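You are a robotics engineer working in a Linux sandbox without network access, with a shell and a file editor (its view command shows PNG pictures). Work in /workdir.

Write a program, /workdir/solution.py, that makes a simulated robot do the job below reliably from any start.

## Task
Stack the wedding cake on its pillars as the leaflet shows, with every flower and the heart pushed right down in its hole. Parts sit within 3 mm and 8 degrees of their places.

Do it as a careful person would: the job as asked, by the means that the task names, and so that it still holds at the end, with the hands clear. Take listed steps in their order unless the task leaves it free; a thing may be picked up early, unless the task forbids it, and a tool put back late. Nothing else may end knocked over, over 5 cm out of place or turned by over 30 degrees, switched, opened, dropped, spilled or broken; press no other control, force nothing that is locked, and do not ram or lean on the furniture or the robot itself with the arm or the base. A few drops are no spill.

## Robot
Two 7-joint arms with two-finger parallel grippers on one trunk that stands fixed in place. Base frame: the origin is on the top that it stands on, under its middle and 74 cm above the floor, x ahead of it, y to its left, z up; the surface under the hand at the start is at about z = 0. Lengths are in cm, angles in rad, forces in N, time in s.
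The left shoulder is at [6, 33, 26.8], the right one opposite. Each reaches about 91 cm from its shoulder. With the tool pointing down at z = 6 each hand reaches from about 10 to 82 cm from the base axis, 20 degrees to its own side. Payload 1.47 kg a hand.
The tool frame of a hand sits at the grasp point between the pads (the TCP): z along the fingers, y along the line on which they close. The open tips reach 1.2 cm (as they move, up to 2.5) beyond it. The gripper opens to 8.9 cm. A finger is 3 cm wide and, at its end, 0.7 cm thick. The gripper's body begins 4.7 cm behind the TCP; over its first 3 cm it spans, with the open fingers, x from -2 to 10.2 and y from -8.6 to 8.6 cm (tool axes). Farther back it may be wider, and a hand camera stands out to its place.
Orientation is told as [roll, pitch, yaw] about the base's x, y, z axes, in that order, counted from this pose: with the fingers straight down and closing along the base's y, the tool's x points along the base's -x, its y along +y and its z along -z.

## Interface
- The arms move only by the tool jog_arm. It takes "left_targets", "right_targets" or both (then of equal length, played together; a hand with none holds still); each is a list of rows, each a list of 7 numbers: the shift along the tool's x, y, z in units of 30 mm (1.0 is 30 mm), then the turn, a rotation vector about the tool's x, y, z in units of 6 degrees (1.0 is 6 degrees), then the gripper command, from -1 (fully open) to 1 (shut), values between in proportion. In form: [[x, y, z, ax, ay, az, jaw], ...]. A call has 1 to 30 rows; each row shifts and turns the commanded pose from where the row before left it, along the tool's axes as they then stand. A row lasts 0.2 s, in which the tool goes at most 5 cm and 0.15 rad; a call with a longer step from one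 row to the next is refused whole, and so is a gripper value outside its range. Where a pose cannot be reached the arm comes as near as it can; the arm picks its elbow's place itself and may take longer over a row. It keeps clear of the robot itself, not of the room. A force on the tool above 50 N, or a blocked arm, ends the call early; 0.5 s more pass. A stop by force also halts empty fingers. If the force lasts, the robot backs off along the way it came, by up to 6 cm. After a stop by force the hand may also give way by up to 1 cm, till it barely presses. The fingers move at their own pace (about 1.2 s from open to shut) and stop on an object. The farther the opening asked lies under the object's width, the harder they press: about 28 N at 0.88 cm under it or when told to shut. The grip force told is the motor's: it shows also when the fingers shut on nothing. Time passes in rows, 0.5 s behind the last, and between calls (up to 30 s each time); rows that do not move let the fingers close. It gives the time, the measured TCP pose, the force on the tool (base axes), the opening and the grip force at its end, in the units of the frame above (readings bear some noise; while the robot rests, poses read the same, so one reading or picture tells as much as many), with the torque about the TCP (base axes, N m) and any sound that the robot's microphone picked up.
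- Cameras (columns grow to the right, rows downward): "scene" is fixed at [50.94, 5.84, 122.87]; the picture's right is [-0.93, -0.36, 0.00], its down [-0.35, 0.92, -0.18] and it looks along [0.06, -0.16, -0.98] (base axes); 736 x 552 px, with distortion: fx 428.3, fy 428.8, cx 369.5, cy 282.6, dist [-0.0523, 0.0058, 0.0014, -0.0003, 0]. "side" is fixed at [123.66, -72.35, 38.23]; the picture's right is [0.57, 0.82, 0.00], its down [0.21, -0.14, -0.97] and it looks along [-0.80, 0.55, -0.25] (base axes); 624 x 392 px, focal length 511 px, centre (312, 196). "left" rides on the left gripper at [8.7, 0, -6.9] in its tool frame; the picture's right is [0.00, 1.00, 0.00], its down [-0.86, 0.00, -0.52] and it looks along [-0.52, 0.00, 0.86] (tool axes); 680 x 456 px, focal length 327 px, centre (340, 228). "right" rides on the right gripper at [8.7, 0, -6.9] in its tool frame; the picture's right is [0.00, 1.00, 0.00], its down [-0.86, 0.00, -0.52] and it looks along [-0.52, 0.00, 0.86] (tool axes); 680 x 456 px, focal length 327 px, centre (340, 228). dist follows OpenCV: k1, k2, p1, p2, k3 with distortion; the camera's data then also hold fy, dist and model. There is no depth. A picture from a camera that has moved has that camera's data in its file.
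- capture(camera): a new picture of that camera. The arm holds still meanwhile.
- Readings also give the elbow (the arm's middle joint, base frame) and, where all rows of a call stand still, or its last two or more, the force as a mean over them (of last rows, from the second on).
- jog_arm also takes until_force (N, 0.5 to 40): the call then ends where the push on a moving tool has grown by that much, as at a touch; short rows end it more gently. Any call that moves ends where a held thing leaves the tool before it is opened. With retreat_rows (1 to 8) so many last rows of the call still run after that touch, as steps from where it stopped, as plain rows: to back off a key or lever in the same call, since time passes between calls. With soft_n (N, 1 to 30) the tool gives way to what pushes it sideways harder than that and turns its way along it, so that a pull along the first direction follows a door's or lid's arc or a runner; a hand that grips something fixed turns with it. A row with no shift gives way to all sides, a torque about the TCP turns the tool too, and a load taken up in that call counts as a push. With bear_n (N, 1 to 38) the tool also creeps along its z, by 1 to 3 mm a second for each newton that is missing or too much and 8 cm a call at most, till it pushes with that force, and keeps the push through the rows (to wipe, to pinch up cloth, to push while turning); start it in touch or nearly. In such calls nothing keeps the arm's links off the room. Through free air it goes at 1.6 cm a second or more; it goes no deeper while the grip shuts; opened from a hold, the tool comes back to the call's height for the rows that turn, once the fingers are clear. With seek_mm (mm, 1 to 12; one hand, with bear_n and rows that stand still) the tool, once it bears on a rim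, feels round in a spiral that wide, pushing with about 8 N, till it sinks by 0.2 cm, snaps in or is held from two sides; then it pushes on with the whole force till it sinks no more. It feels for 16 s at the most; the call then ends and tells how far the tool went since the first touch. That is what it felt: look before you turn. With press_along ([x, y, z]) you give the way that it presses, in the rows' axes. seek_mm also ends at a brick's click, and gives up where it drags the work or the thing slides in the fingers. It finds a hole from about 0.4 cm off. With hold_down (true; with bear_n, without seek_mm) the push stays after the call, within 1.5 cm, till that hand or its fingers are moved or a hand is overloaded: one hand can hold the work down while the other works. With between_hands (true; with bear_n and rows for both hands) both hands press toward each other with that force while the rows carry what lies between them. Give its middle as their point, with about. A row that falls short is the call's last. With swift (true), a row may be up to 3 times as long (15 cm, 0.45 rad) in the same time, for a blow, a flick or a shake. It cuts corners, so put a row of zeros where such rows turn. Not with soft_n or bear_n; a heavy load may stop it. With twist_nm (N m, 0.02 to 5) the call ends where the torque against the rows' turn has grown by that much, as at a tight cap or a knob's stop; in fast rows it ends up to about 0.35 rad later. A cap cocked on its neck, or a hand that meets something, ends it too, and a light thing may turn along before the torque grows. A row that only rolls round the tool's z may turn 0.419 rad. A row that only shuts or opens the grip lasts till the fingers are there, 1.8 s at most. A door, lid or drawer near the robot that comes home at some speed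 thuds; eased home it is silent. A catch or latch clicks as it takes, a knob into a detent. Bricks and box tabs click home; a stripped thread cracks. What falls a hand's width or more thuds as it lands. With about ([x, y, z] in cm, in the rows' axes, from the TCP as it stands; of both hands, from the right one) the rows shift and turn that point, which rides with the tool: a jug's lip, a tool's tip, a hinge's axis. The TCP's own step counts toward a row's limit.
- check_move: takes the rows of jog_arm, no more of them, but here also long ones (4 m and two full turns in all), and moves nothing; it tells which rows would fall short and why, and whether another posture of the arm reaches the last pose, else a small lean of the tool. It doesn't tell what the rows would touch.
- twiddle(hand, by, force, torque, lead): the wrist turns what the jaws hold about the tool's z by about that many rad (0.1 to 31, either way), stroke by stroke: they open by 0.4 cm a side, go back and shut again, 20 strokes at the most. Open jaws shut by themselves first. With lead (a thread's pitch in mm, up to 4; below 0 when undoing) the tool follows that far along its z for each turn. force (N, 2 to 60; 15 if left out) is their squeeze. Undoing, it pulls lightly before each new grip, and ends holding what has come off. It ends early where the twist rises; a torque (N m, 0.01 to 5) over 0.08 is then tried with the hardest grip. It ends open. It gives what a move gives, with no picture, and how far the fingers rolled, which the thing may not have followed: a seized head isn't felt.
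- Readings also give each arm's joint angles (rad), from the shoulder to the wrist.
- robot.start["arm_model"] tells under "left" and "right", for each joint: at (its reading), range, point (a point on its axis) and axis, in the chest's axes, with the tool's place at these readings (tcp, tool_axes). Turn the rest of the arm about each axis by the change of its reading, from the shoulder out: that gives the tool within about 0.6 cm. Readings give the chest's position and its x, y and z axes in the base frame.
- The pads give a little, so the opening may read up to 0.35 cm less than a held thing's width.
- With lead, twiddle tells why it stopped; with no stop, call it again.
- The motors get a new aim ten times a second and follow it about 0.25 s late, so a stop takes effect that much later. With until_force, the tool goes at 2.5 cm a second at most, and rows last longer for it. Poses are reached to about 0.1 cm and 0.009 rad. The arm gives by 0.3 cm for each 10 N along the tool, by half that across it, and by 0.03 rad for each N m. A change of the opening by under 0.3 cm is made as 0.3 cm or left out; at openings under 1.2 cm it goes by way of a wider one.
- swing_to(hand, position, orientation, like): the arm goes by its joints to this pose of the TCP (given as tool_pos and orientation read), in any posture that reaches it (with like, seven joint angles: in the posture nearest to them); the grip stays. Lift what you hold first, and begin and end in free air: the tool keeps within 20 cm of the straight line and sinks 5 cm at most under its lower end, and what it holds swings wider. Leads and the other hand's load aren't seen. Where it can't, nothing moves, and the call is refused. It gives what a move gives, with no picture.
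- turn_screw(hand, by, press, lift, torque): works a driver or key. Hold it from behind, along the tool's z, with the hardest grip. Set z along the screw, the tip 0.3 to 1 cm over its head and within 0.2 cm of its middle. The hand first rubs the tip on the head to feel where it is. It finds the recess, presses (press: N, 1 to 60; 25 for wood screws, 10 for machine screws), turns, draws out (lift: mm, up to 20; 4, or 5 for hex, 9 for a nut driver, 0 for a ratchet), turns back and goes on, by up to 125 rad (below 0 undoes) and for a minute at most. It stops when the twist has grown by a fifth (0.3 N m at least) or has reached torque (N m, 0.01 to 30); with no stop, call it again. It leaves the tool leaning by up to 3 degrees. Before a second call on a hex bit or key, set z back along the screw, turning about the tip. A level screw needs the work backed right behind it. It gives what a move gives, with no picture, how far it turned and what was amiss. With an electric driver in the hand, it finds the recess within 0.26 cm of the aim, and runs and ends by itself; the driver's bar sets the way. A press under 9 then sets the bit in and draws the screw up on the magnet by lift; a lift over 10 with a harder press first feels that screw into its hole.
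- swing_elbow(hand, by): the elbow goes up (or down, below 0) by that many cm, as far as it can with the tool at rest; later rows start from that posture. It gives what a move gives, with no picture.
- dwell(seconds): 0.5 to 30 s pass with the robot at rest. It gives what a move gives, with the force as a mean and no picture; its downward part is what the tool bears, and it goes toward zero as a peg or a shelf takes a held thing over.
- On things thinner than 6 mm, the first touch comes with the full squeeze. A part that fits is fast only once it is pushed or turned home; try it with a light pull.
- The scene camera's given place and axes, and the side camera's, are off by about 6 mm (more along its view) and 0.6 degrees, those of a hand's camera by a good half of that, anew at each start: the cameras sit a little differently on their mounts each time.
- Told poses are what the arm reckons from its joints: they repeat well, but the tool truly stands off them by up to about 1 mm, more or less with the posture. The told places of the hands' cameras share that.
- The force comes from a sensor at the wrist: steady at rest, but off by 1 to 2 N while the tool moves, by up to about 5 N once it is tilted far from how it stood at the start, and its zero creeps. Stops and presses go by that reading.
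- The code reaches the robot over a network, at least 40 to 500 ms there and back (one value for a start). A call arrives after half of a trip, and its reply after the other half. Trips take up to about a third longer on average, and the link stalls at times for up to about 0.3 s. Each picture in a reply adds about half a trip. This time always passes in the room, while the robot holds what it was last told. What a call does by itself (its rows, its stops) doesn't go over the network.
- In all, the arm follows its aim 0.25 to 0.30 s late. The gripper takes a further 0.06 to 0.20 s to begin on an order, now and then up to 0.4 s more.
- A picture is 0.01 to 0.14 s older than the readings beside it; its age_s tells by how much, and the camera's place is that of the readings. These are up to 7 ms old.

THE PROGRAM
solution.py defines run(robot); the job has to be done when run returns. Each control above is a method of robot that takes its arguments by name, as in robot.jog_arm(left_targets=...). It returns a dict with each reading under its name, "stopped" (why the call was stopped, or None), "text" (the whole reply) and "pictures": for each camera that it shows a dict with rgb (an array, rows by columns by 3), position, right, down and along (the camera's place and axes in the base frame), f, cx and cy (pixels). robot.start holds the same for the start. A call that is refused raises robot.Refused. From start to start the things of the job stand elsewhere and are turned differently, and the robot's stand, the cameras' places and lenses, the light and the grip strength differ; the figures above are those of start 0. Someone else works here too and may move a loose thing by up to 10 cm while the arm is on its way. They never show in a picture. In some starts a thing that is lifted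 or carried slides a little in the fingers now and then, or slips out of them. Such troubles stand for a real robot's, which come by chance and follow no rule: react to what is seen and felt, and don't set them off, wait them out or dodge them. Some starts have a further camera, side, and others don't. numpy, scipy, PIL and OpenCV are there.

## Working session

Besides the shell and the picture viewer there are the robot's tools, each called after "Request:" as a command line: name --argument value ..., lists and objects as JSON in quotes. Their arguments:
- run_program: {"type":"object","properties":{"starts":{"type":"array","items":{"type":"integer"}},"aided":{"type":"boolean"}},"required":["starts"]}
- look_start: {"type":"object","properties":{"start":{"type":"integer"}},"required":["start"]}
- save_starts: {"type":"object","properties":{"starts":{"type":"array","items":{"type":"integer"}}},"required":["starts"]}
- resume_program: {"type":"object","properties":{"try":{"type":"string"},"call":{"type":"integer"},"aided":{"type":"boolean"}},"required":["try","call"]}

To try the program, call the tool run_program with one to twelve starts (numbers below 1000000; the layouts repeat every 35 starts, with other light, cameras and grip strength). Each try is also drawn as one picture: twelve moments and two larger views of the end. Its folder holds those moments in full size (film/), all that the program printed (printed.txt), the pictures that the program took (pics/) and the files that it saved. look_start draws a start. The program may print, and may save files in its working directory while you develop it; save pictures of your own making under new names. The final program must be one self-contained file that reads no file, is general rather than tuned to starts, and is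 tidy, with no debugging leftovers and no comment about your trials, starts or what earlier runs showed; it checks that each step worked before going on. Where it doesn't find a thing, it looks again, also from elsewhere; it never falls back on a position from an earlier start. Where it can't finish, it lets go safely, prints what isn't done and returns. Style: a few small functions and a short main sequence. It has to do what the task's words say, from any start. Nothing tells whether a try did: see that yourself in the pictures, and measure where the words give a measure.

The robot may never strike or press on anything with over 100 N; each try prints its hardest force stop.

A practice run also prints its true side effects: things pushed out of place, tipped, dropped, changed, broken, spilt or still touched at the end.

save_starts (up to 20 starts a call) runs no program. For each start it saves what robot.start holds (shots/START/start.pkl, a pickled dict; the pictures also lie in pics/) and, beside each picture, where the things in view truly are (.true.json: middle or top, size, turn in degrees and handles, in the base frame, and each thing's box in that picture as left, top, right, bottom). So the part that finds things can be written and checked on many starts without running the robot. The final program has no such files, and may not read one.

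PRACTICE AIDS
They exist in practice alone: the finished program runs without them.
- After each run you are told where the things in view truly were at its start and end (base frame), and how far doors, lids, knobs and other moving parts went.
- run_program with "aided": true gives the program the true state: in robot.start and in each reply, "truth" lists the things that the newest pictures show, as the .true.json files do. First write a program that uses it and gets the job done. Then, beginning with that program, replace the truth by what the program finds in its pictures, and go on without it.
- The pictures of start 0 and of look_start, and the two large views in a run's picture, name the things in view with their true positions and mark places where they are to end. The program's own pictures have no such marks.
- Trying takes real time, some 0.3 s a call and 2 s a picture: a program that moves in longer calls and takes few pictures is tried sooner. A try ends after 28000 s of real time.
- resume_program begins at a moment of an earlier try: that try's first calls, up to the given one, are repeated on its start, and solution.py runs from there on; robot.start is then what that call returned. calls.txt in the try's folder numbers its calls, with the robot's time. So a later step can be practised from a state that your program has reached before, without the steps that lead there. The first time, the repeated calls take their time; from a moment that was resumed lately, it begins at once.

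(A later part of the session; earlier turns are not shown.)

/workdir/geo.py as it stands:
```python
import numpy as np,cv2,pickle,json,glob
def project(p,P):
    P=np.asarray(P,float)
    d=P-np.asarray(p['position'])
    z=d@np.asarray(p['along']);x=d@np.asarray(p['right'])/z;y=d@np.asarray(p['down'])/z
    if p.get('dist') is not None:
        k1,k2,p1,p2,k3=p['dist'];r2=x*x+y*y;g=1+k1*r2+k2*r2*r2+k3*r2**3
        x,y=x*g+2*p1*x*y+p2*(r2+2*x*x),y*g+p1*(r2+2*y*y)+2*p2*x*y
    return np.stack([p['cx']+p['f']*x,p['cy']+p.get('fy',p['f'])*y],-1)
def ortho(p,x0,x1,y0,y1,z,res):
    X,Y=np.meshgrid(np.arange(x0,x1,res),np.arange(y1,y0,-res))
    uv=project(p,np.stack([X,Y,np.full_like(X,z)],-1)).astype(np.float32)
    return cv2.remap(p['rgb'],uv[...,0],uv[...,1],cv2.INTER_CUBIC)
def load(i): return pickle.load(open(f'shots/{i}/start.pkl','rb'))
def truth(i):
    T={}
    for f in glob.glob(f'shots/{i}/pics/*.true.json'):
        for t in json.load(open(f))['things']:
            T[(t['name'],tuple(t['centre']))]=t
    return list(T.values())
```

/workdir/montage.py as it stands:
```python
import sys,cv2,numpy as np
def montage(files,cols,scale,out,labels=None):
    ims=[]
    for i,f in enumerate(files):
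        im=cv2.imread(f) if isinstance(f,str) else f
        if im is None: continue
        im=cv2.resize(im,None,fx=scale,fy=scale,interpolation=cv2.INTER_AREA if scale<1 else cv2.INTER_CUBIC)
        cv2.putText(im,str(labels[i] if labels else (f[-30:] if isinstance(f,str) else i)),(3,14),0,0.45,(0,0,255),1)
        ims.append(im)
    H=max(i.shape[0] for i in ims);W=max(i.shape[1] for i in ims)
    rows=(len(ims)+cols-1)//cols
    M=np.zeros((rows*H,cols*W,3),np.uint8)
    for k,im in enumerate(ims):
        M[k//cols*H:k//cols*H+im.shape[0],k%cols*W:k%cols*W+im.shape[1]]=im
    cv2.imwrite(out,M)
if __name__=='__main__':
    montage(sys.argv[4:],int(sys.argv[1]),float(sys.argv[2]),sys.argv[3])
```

View /workdir/tmp/m1.png

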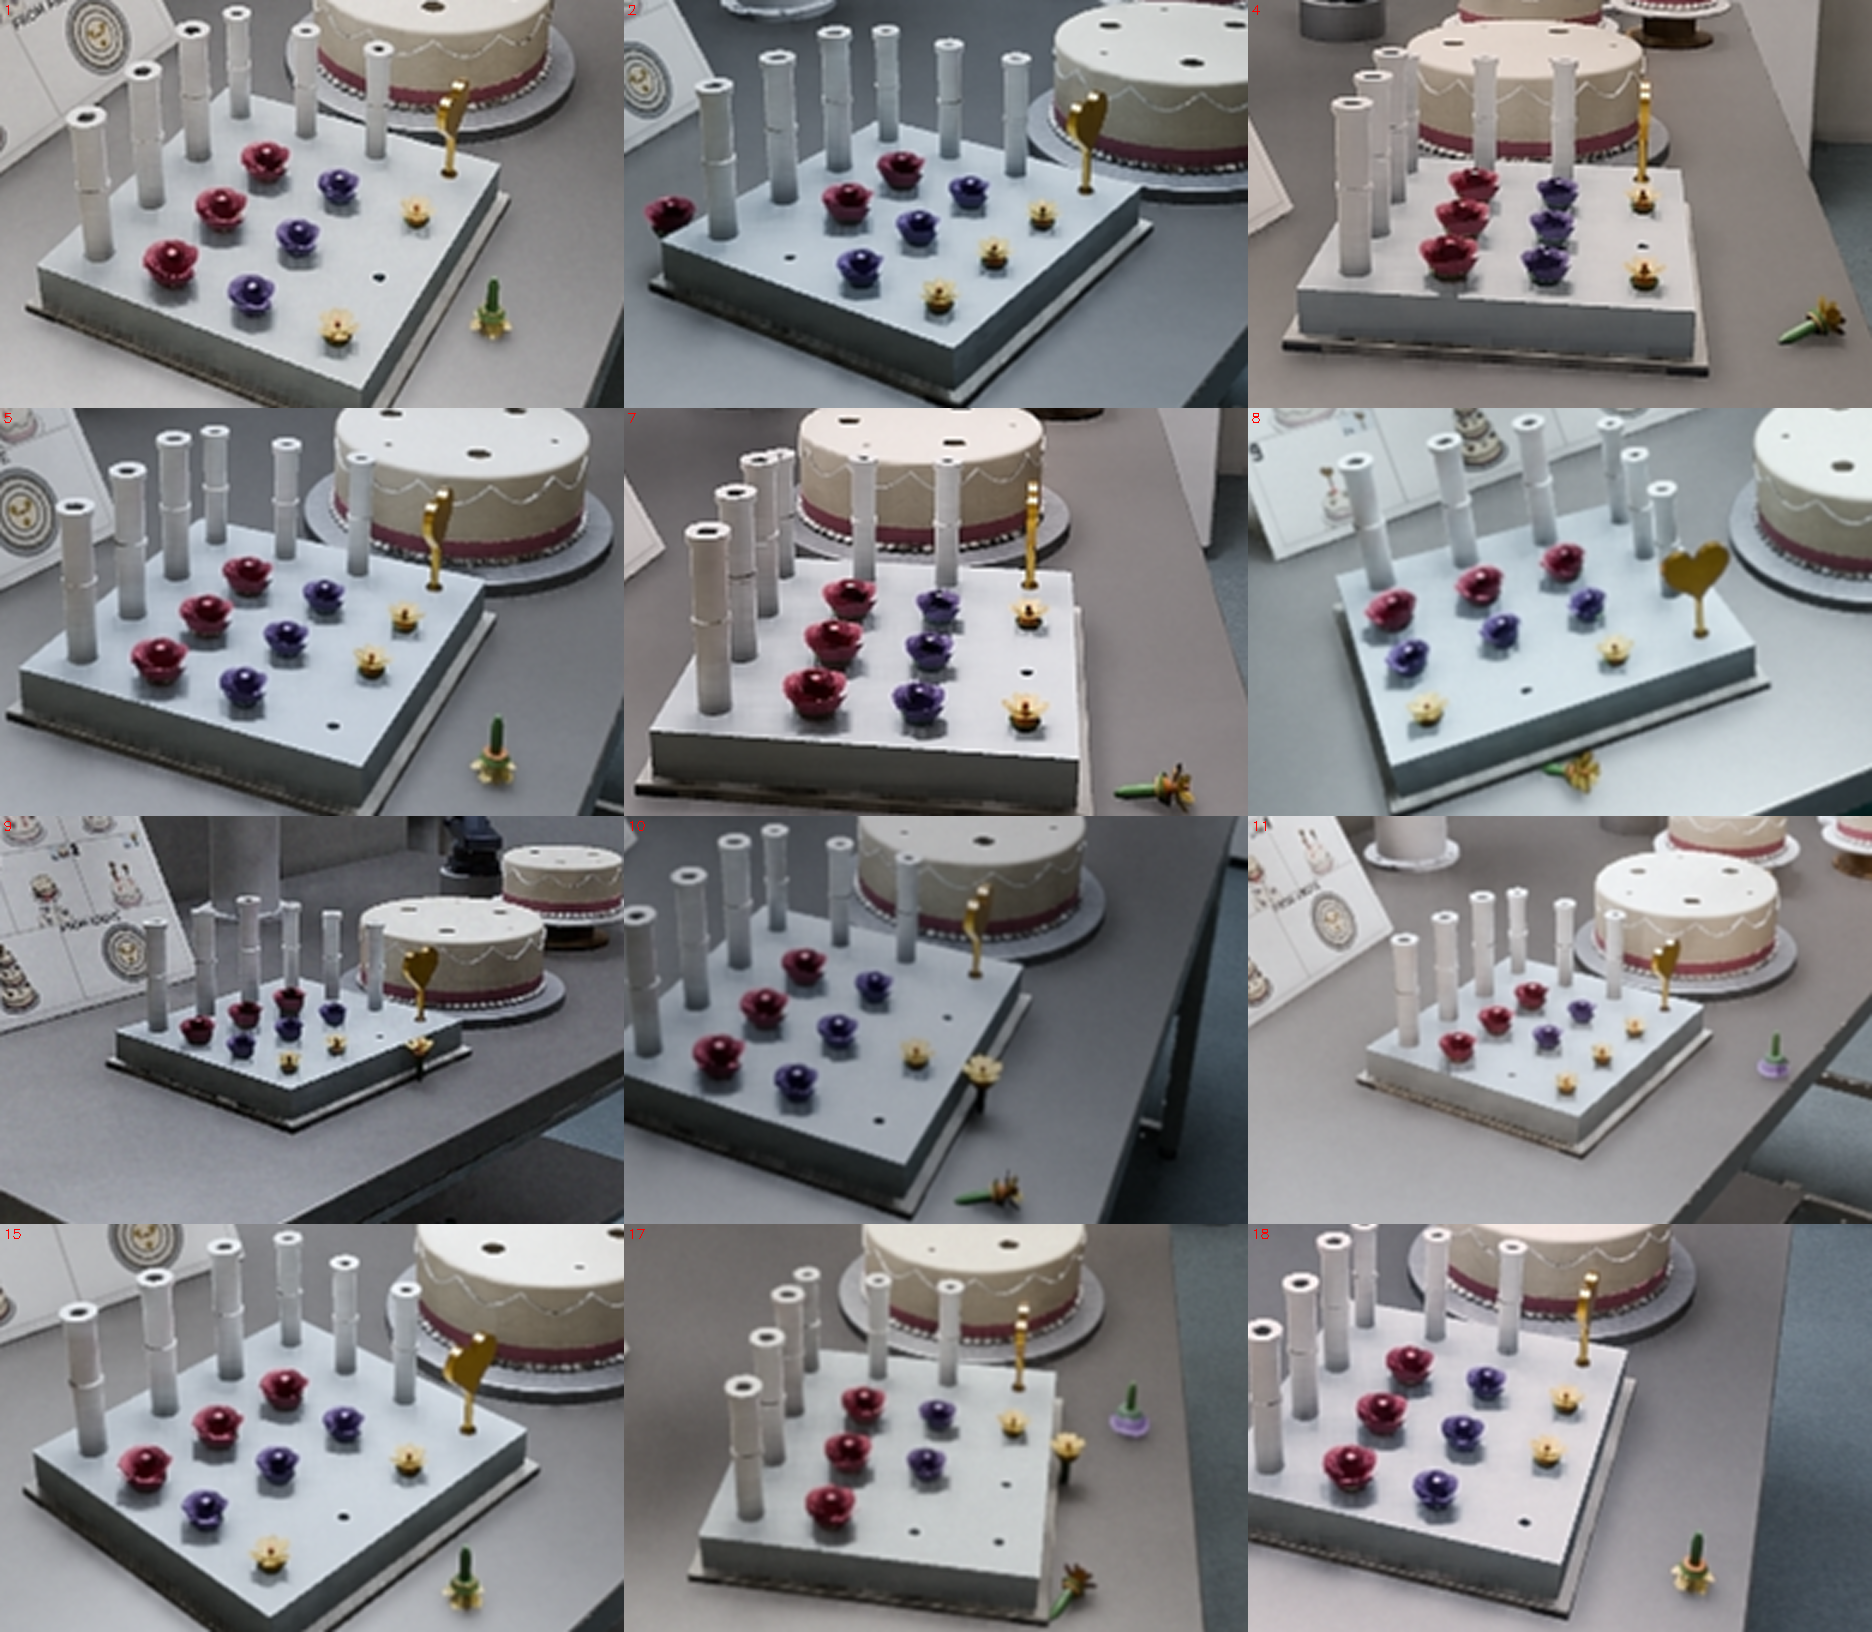

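View /workdir/tmp/m2.png

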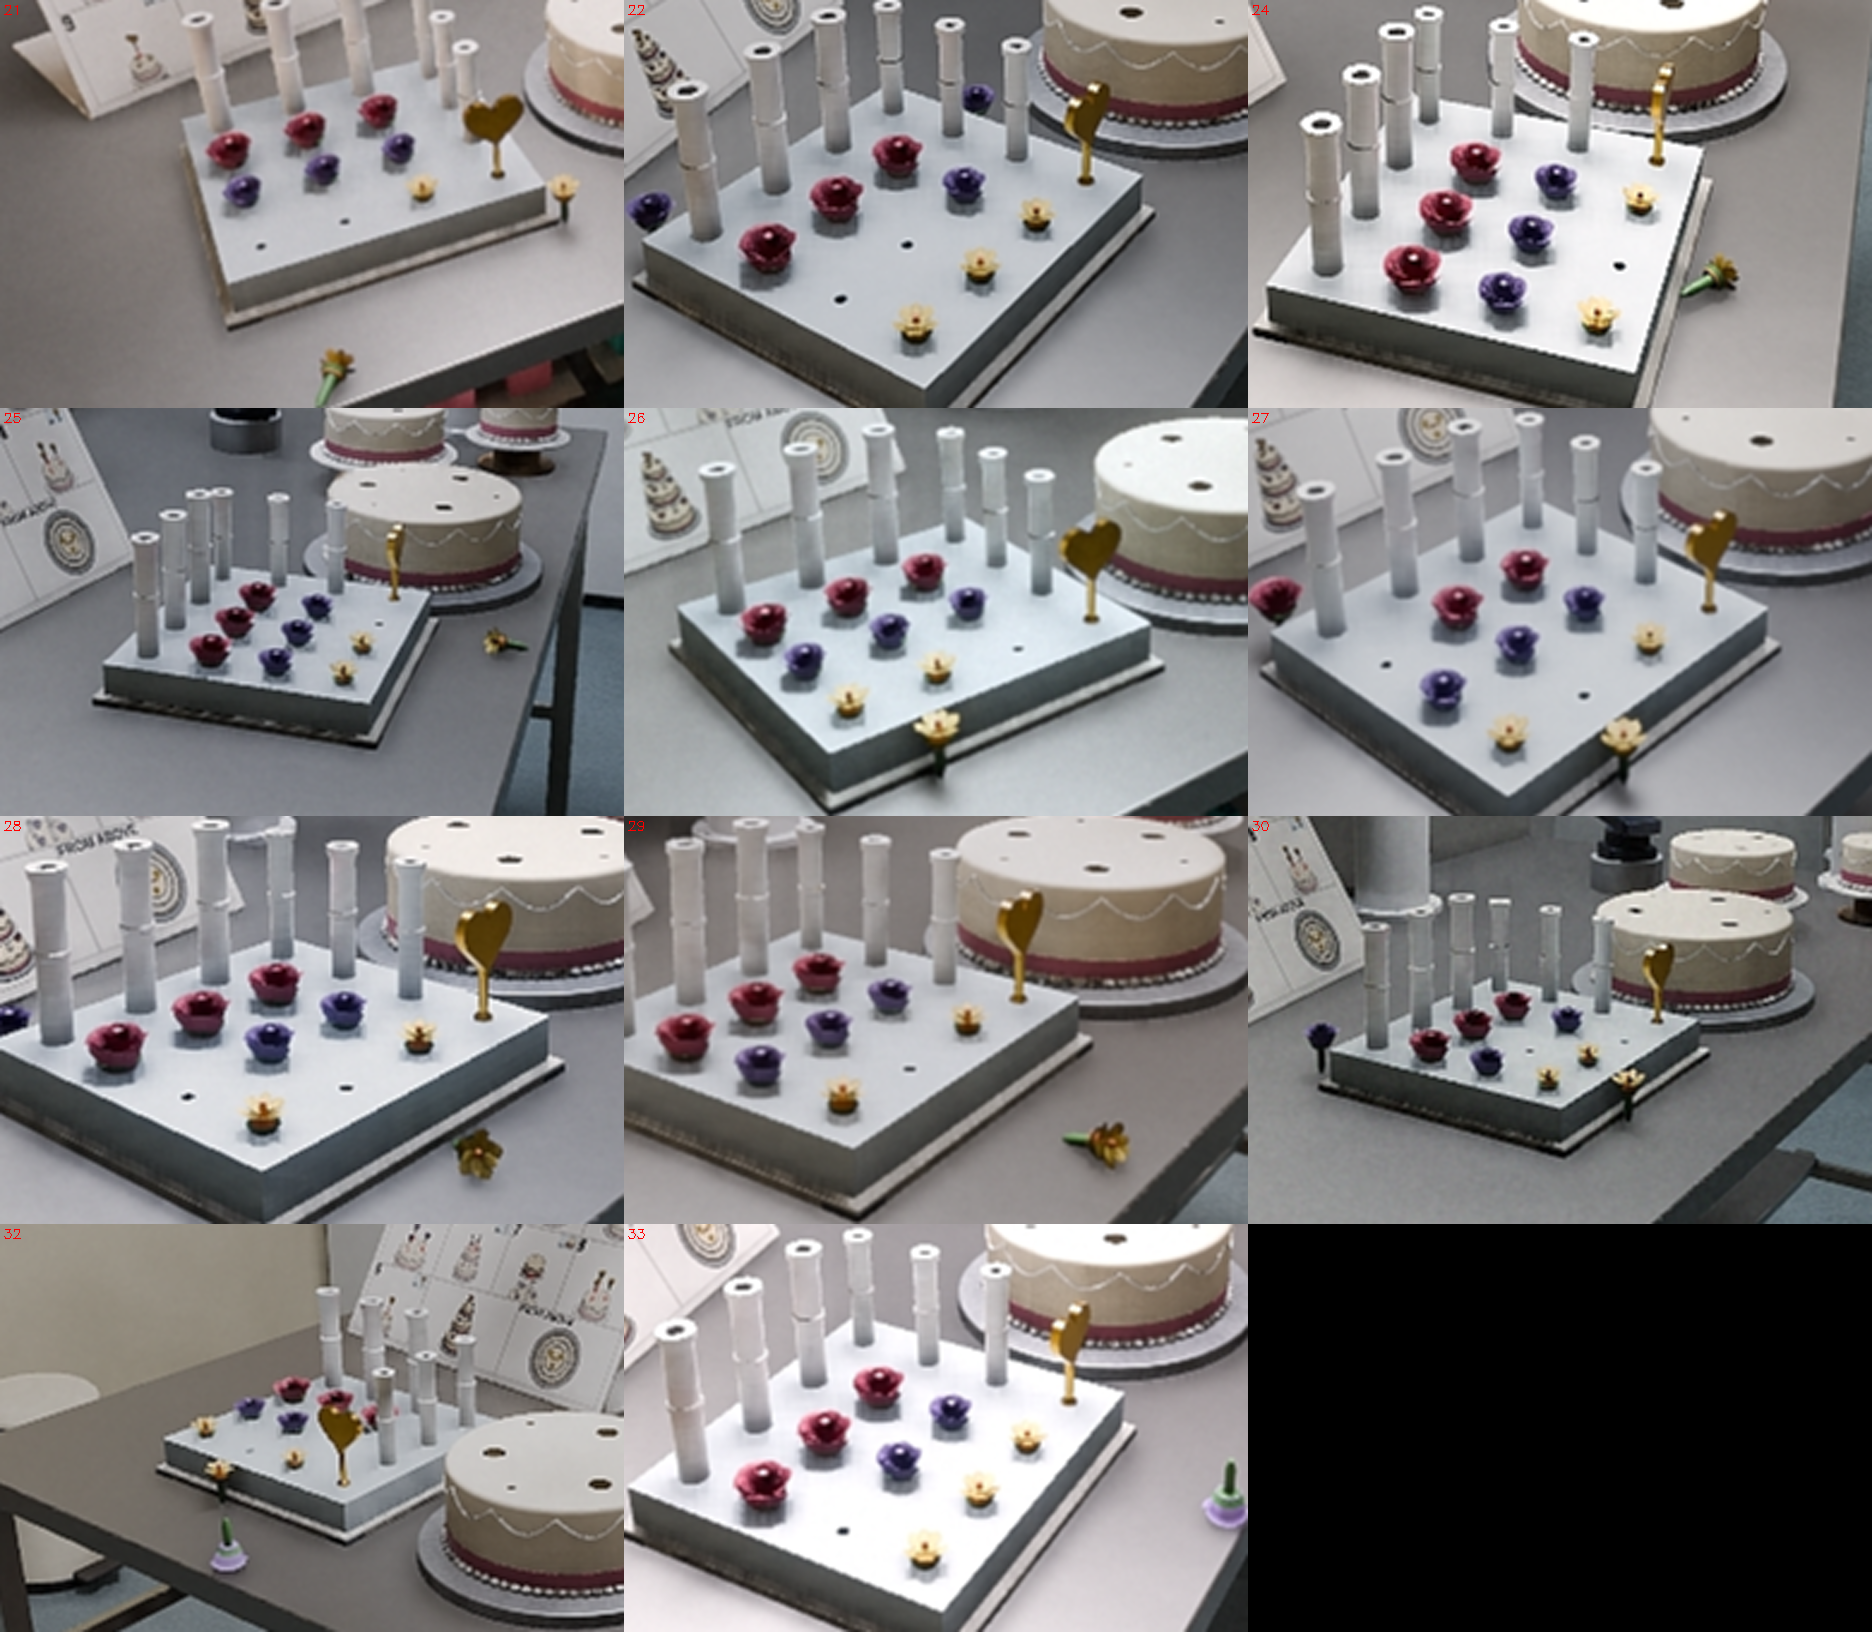

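```bash
cd /workdir; python3 - <<'E'
from geo import *
from montage import montage
montage([f'shots/{i}/pics/000_side.png' for i in [8,9,21,32,26,11]],2,1.5,'tmp/m1.png')
E
```

```text
(no output)
```

View /workdir/tmp/m1.png

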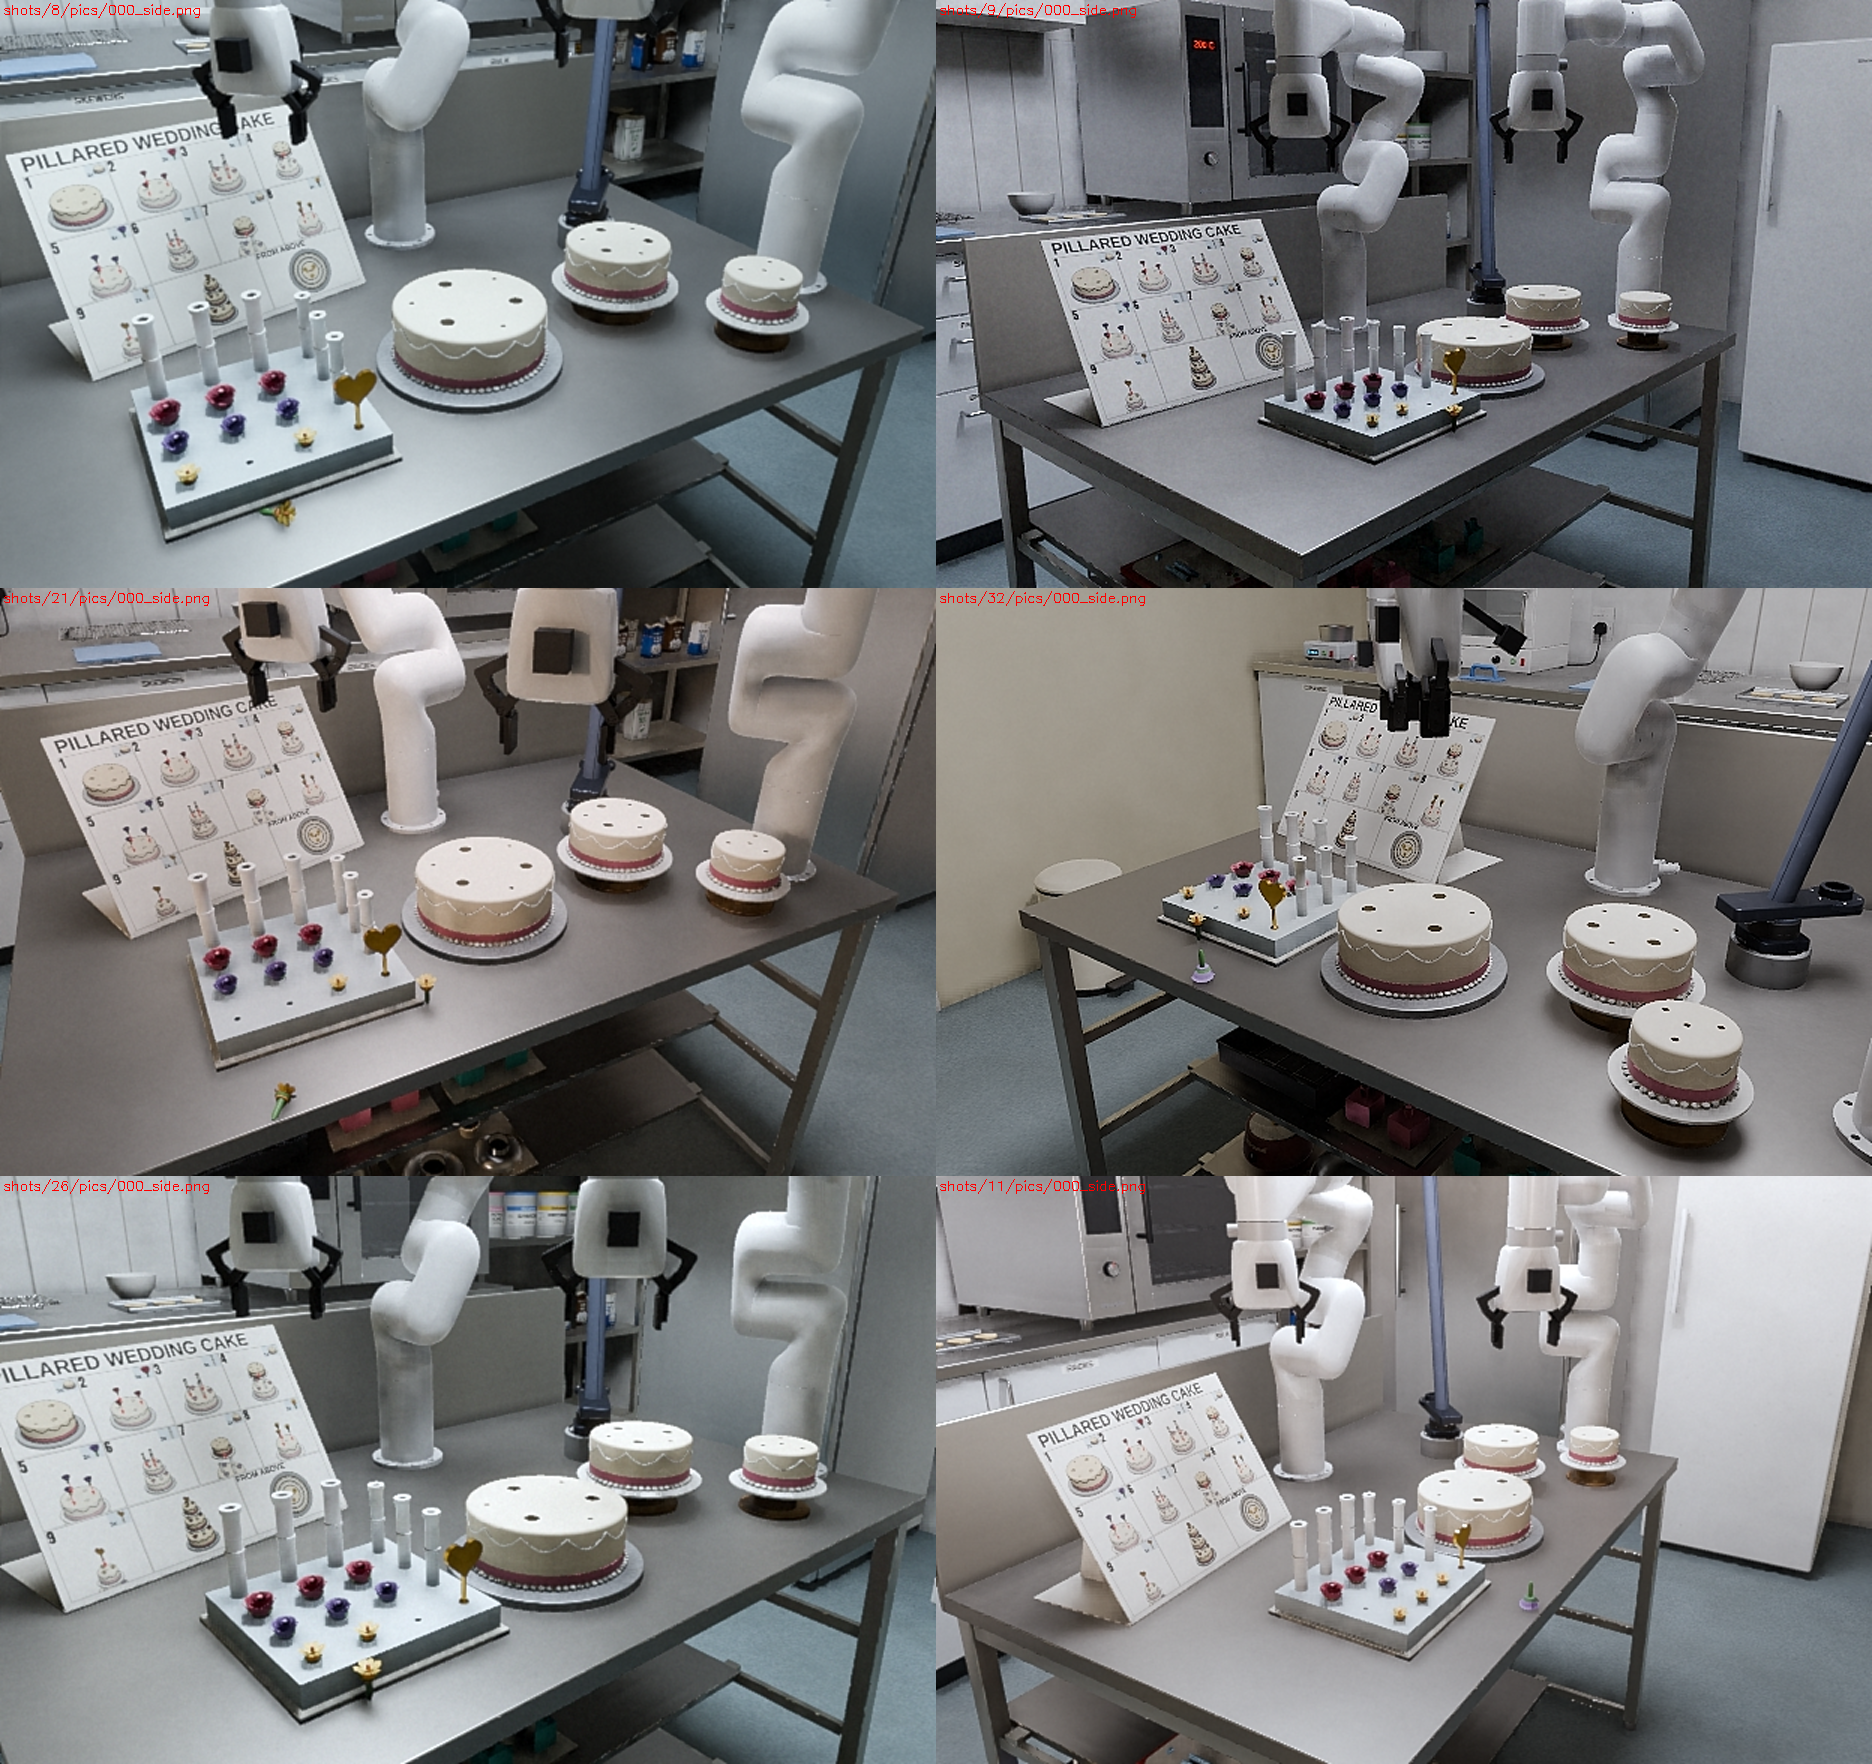

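```bash
cd /workdir; mkdir -p dev; cat > dev/base0.py <<'E'
import numpy as np, cv2, time, pickle
from scipy.spatial.transform import Rotation as Rot
DOWN=np.diag([-1.,1.,-1.])
def rpy2R(o): return Rot.from_euler('xyz',o).as_matrix()@DOWN
def R2rpy(R): return Rot.from_matrix(R@DOWN).as_euler('xyz')
def Rz(d): return Rot.from_euler('z',d,degrees=True).as_matrix()
def Ry(d): return Rot.from_euler('y',d,degrees=True).as_matrix()
def Rx(d): return Rot.from_euler('x',d,degrees=True).as_matrix()
def tool(yaw,tilt=0,roll=0): return Rz(yaw)@Ry(-tilt)@DOWN@Rz(roll)
class Bot:
    def __init__(s,robot):
        s.r=robot;s.last=dict(robot.start);s.jaw={'left':-1,'right':-1}
    def upd(s,r):
        s.last.update(r);return r
    def pose(s,h): return np.array(s.last[h+'_tool_pos']),rpy2R(s.last[h+'_orientation'])
    def rows(s,p0,R0,p1,R1,jaw,step=3.,astep=.12,n=None):
        rv=Rot.from_matrix(R0.T@R1).as_rotvec()
        n=n or max(1,int(np.ceil(max(np.linalg.norm(p1-p0)/step,np.linalg.norm(rv)/astep))))
        out=[]
        for i in range(n):
            R=R0@Rot.from_rotvec(rv*i/n).as_matrix()
            out.append([*(R.T@(p1-p0)/n/3).tolist(),*(np.degrees(rv/n)/6).tolist(),float(jaw)])
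        return out
    def go(s,h,p=None,R=None,jaw=None,step=3.,astep=.12,**kw):
        p0,R0=s.pose(h);p=p0 if p is None else np.array(p,float);R=R0 if R is None else R
        if jaw is not None: s.jaw[h]=jaw
        rows=s.rows(p0,R0,p,R,s.jaw[h],step,astep)
        for i in range(0,len(rows),30):
            r=s.upd(s.r.jog_arm(**{h+'_targets':rows[i:i+30]},**kw))
            if r['stopped']: break
        p1,R1=s.pose(h)
        print(h,'go',np.round(p,2),'err',np.round(p1-p,2),np.round(np.degrees(Rot.from_matrix(R1@R.T).as_rotvec()),1),'F',r[h+'_contact_force'],'gap',r[h+'_finger_gap'],r['stopped'],'q',r[h+'_joint angles'])
        return r
    def swing(s,h,p,R,**kw):
        try:
            r=s.upd(s.r.swing_to(hand=h,position=[float(v) for v in p],orientation=R2rpy(R).tolist(),**kw))
            print(h,'swing',np.round(p,1),r[h+'_tool_pos'],r['stopped'],'q',r[h+'_joint angles'])
            return r
        except s.r.Refused as e: print('refused',e)
    def cap(s,c):
        return s.r.capture(camera=c)['pictures'][c]
def campose(at,dist,yaw,pitch):
    """tool pose so that camera looks at `at` from dist; pitch = degrees below horizontal"""
    R=tool(yaw,(90-pitch)-31.1)
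    along=R@np.array([-.5165,0,.8563])
    return np.array(at)-along*dist-R@np.array([8.7,0,-6.9]),R
E
cat > dev/e1.py <<'E'
def run(robot):
    b=Bot(robot)
    t=time.time()
    r=b.go('right',[40,-29,36]);print(r.keys(),list(r.get('pictures',{})));print(r['text'],time.time()-t)
    r=b.go('left',[31,10,40])
    b.go('right',[55,-35,36])
    b.go('right',[55,-35,36],tool(-140,10))
    for at,d in [((42,-58,13),34),((49,-67,17),22),((34,-49,17),22),((40,-58,19),20),((53,-63,6),22),((40,-45,6),22),((46,-54,6),22)]:
        p,R=campose(at,d,-145,40)
        b.go('right',p,R)
        b.cap('right')
E
cat dev/base0.py dev/e1.py > solution.py
```

```text
(no output)
```

Request:
run_program --starts '[0]'

```text
start 0: the program ran to its end; ended at 27 s after 18 calls; force stops 0; side effects: pressed on prep table with the arm or base; picture: runs/003_start0/film.png
truly, at the start (base frame, cm): bottom cake tier middle [47.6, -6.6, 4.4], turned 138.0 degrees; large sugar rose middle [69.4, -36.6, 3.6], turned 135.0 degrees; large sugar rose middle [65.2, -32.4, 3.6], turned 135.0 degrees; large sugar rose middle [61.0, -28.1, 3.6], turned 135.0 degrees; long cake pillar middle [65.5, -40.6, 7.4], turned 135.0 degrees; long cake pillar middle [61.2, -36.3, 7.4], turned 135.0 degrees; long cake pillar middle [57.0, -32.1, 7.4], turned 135.0 degrees; middle cake tier middle [24.1, 8.0, 7.0], turned 142.0 degrees; small sugar rose middle [73.4, -32.7, 3.4], turned 135.0 degrees; small sugar rose middle [69.2, -28.4, 3.4], turned 135.0 degrees; small sugar rose middle [64.9, -24.2, 3.4], turned 135.0 degrees; short cake pillar middle [60.7, -19.9, 6.6], turned 135.0 degrees; short cake pillar middle [56.7, -23.9, 6.6], turned 135.0 degrees; short cake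 pillar middle [52.8, -27.9, 6.6], turned 135.0 degrees; top cake tier middle [24.3, 28.3, 6.7], turned 142.0 degrees; yellow sugar daisy middle [77.4, -28.7, 3.2], turned 135.0 degrees
truly, at the end (base frame, cm): bottom cake tier middle [47.6, -6.6, 4.4], turned 138.0 degrees; large sugar rose middle [69.4, -36.6, 3.6], turned 135.0 degrees; large sugar rose middle [65.2, -32.4, 3.6], turned 135.0 degrees; large sugar rose middle [61.0, -28.1, 3.6], turned 135.0 degrees; long cake pillar middle [65.5, -40.6, 7.4], turned 135.0 degrees; long cake pillar middle [61.2, -36.3, 7.4], turned 135.0 degrees; long cake pillar middle [57.0, -32.1, 7.4], turned 135.0 degrees; middle cake tier middle [24.1, 8.0, 7.0], turned 142.0 degrees; small sugar rose middle [73.4, -32.7, 3.4], turned 135.0 degrees; small sugar rose middle [69.2, -28.4, 3.4], turned 135.0 degrees; small sugar rose middle [64.9, -24.2, 3.4], turned 135.0 degrees; short cake pillar middle [60.7, -19.9, 6.6], turned 135.0 degrees; short cake pillar middle [56.7, -23.9, 6.6], turned 135.0 degrees; short cake pillar middle [52.8, -27.9, 6.6], turned 135.0 degrees; top cake tier middle [24.3, 28.3, 6.7], turned 142.0 degrees; yellow sugar daisy middle [77.4, -28.7, 3.2], turned 135.0 degrees
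0.0
left_joint angles: [0.616, -0.276, 0.201, 1.901, 0.056, 1.51, -2.335]
left_elbow: [2.9, 33.89, 56.42]
right_tool_pos: [40.01, -28.98, 36.04]
right_orientation: [0.0, 0.002, 0.0]
right_contact_force: [0.0, 0.1, -0.1]
right_moment: [-0.02, -0.01, 0.0]
right_finger_gap: 8.87
right_finger_force: 0.0
right_joint angles: [1.133, -0.656, -0.693, 2.07, -0.398, 1.606, -2.604]
right_elbow: [2.78, -47.68, 52.49]
right joints allow a turn about the tool's z of: [6.283, -1.396]
chest position: [0.0, -0.0, 26.8]
chest axes: [[1.0, 0.0, 0.0], [0.0, 1.0, 0.0], [0.0, 0.0, 1.0]] 2.6461822986602783
left go [31. 10. 40.] err [ 0.02  0.05 -0.02] [-0.1  0.   0. ] F [0.0, -0.1, 0.1] gap 8.87 None q [0.588, -0.44, 0.11, 1.969, 0.049, 1.609, -2.452]
right go [ 55. -35.  36.] err [-0.01 -0.08  0.03] [-0.1  0.1  0. ] F [0.0, 0.0, 0.0] gap 8.87 None q [1.805, -0.344, -1.597, 1.59, -0.344, 1.546, -2.925]
right go [ 55. -35.  36.] err [ 0.   -0.13  0.01] [ 6.8  2.2 73.9] F [-0.1, 0.3, 0.0] gap 8.87 stopped in row 12 (right hand): the arm was blocked (upper arm on something outside); the commanded pose is now the measured one q [1.981, -0.209, -1.833, 1.573, -0.29, 1.552, -1.838]
right go [ 54.76 -49.06  31.15] err [ 0.17 12.99  4.59] [15.6 -0.9 73.9] F [-0.2, 0.3, 0.1] gap 8.87 stopped in row 3 (right hand): the arm was blocked; the commanded pose is now the measured one q [1.981, -0.211, -1.848, 1.576, -0.298, 1.553, -1.777]
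right go [ 54.23 -63.34  27.43] err [ 0.69 27.27  8.31] [15.6 -0.8 73.9] F [-0.1, 0.2, 0.0] gap 8.87 stopped in row 1 (right hand): the arm was blocked (upper arm on something outside); the commanded pose is now the measured one q [1.981, -0.211, -1.848, 1.574, -0.298, 1.553, -1.777]
right go [ 39.23 -45.34  27.43] err [-0.07  0.07 -0.02] [ 0.2 -0.  -0.1] F [0.0, 0.4, 0.0] gap 8.87 None q [1.698, 0.552, -2.115, 2.149, 0.171, 1.456, -1.166]
right go [ 43.98 -55.22  28.15] err [0.08 0.03 0.07] [0.1 0.1 0. ] F [0.1, 0.5, 0.1] gap 8.87 None q [1.087, 0.159, -1.552, 1.874, -0.131, 1.424, -1.058]
right go [ 58.23 -59.34  16.43] err [-0.   -0.08  0.06] [-0.1 -0.1  0.1] F [0.0, 0.4, 0.0] gap 8.87 None q [0.269, 0.813, -0.951, 1.388, 0.339, 1.367, -1.253]
right go [ 45.23 -41.34  16.43] err [ 0.06  0.02 -0.01] [-0.1 -0.1  0.1] F [-0.1, 0.1, -0.2] gap 8.87 None q [1.264, 0.218, -1.412, 2.169, -0.017, 1.173, -0.773]
right go [ 51.23 -50.34  16.43] err [-0.04  0.01 -0.02] [ 0.1  0.3 -0.3] F [-0.2, 0.2, -0.1] gap 8.87 None q [0.7, 0.532, -1.117, 1.866, 0.209, 1.225, -1.1]
```

```bash
cd /workdir; ls runs/003_start0 runs/003_start0/*/; head -30 runs/003_start0/printed.txt; cat runs/003_start0/calls.txt
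```

```text
runs/003_start0:
calls.txt
film
film.png
pics
printed.txt
solution.py

runs/003_start0/film/:
00_0s.png
01_0s.png
02_8s.png
03_8s.png
04_13s.png
05_13s.png
06_18s.png
07_18s.png
08_24s.png
09_24s.png
10_27s.png
11_27s.png

runs/003_start0/pics/:
000_left.json
000_left.png
000_right.json
000_right.png
000_scene.json
000_scene.png
000_side.json
000_side.png
007_right.json
007_right.png
009_right.json
009_right.png
012_right.json
012_right.png
014_right.json
014_right.png
017_right.json
017_right.png
020_right.json
020_right.png
022_right.json
022_right.png
right go [ 40. -29.  36.] err [0.01 0.02 0.04] [0.  0.1 0. ] F [0.0, 0.1, -0.1] gap 8.87 None q [1.133, -0.656, -0.693, 2.07, -0.398, 1.606, -2.604]
dict_keys(['stopped', 'text', 't', 'left_tool_pos', 'left_orientation', 'left_contact_force', 'left_moment', 'left_finger_gap', 'left_finger_force', 'left_joint angles', 'left_elbow', 'right_tool_pos', 'right_orientation', 'right_contact_force', 'right_moment', 'right_finger_gap', 'right_finger_force', 'right_joint angles', 'right_elbow', "right joints allow a turn about the tool's z of", 'chest position', 'chest axes', 'pictures']) []
t: 1.1
left_tool_pos: [31.85, 3.08, 37.42]
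left_orientation: [-0.002, 0.0, 0.0]
left_contact_force: [0.0, 0.1, 0.0]
left_moment: [-0.02, 0.0, 0.0]
left_finger_gap: 8.87
left_finger_force: 0.0
left_joint angles: [0.616, -0.276, 0.201, 1.901, 0.056, 1.51, -2.335]
left_elbow: [2.9, 33.89, 56.42]
right_tool_pos: [40.01, -28.98, 36.04]
right_orientation: [0.0, 0.002, 0.0]
right_contact_force: [0.0, 0.1, -0.1]
right_moment: [-0.02, -0.01, 0.0]
right_finger_gap: 8.87
right_finger_force: 0.0
right_joint angles: [1.133, -0.656, -0.693, 2.07, -0.398, 1.606, -2.604]
right_elbow: [2.78, -47.68, 52.49]
right joints allow a turn about the tool's z of: [6.283, -1.396]
chest position: [0.0, -0.0, 26.8]
chest axes: [[1.0, 0.0, 0.0], [0.0, 1.0, 0.0], [0.0, 0.0, 1.0]] 2.6461822986602783
left go [31. 10. 40.] err [ 0.02  0.05 -0.02] [-0.1  0.   0. ] F [0.0, -0.1, 0.1] gap 8.87 None q [0.588, -0.44, 0.11, 1.969, 0.049, 1.609, -2.452]
right go [ 55. -35.  36.] err [-0.01 -0.08  0.03] [-0.1  0.1  0. ] F [0.0, 0.0, 0.0] gap 8.87 None q [1.805, -0.344, -1.597, 1.59, -0.344, 1.546, -2.925]
right go [ 55. -35.  36.] err [ 0.   -0.13  0.01] [ 6.8  2.2 73.9] F [-0.1, 0.3, 0.0] gap 8.87 stopped in row 12 (right hand): the arm was blocked (upper arm on something outside); the commanded pose is now the measured one q [1.981, -0.209, -1.833, 1.573, -0.29, 1.552, -1.838]
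right go [ 54.76 -49.06  31.15] err [ 0.17 12.99  4.59] [15.6 -0.9 73.9] F [-0.2, 0.3, 0.1] gap 8.87 stopped in row 3 (right hand): the arm was blocked; the commanded pose is now the measured one q [1.981, -0.211, -1.848, 1.576, -0.298, 1.553, -1.777]
right go [ 54.23 -63.34  27.43] err [ 0.69 27.27  8.31] [15.6 -0.8 73.9] F [-0.1, 0.2, 0.0] gap 8.87 stopped in row 1 (right hand): the arm was blocked (upper arm on something outside); the commanded pose is now the measured one q [1.981, -0.211, -1.848, 1.574, -0.298, 1.553, -1.777]
right go [ 39.23 -45.34  27.43] err [-0.07  0.07 -0.02] [ 0.2 -0.  -0.1] F [0.0, 0.4, 0.0] gap 8.87 None q [1.698, 0.552, -2.115, 2.149, 0.171, 1.456, -1.166]
right go [ 43.98 -55.22  28.15] err [0.08 0.03 0.07] [0.1 0.1 0. ] F [0.1, 0.5, 0.1] gap 8.87 None q [1.087, 0.159, -1.552, 1.874, -0.131, 1.424, -1.058]
right go [ 58.23 -59.34  16.43] err [-0.   -0.08  0.06] [-0.1 -0.1  0.1] F [0.0, 0.4, 0.0] gap 8.87 None q [0.269, 0.813, -0.951, 1.388, 0.339, 1.367, -1.253]
1 1.1 s jog_arm
2 2.5 s jog_arm
3 4.6 s jog_arm
4 7.5 s jog_arm
5 8.7 s jog_arm
6 8.9 s capture
7 11.2 s jog_arm
8 12.9 s capture
9 15.9 s jog_arm
10 16.2 s capture
11 17.8 s jog_arm
12 18.1 s capture
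13 21.1 s jog_arm
14 21.3 s capture
15 23.8 s jog_arm
16 24.0 s capture
17 26.7 s jog_arm
18 26.9 s capture
```

View /workdir/runs/003_start0/film.png

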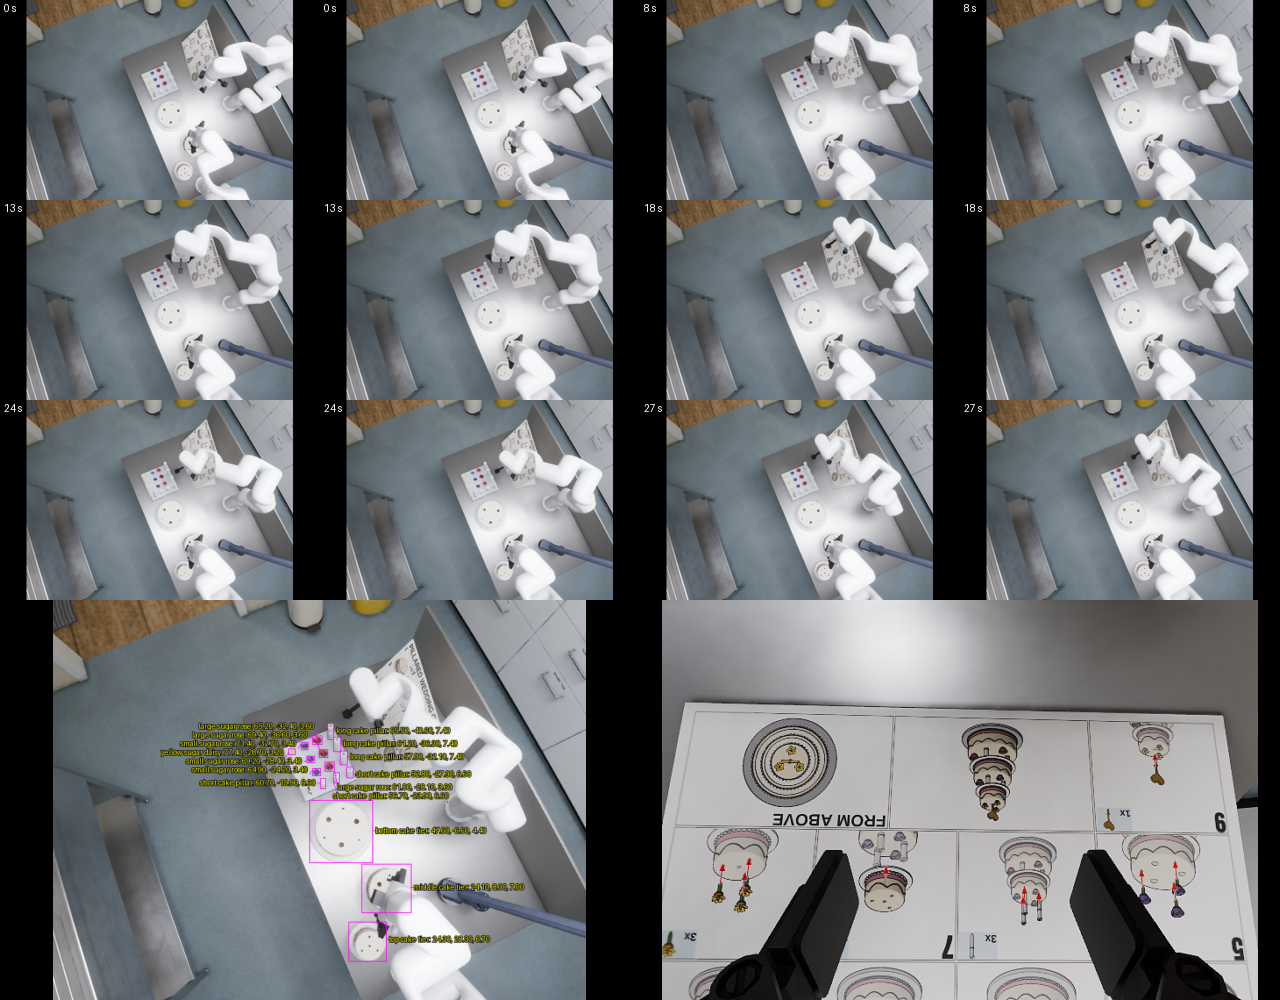

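```bash
cd /workdir; python3 - <<'E'
import cv2
from montage import montage
ims=[cv2.rotate(cv2.imread(f'runs/003_start0/pics/{n}_right.png'),cv2.ROTATE_180) for n in ['012','014','017','020','022']]
montage(ims[:4],2,1.45,'tmp/m1.png')
montage(ims[4:],1,2.5,'tmp/m2.png')
E
```

```text
(no output)
```

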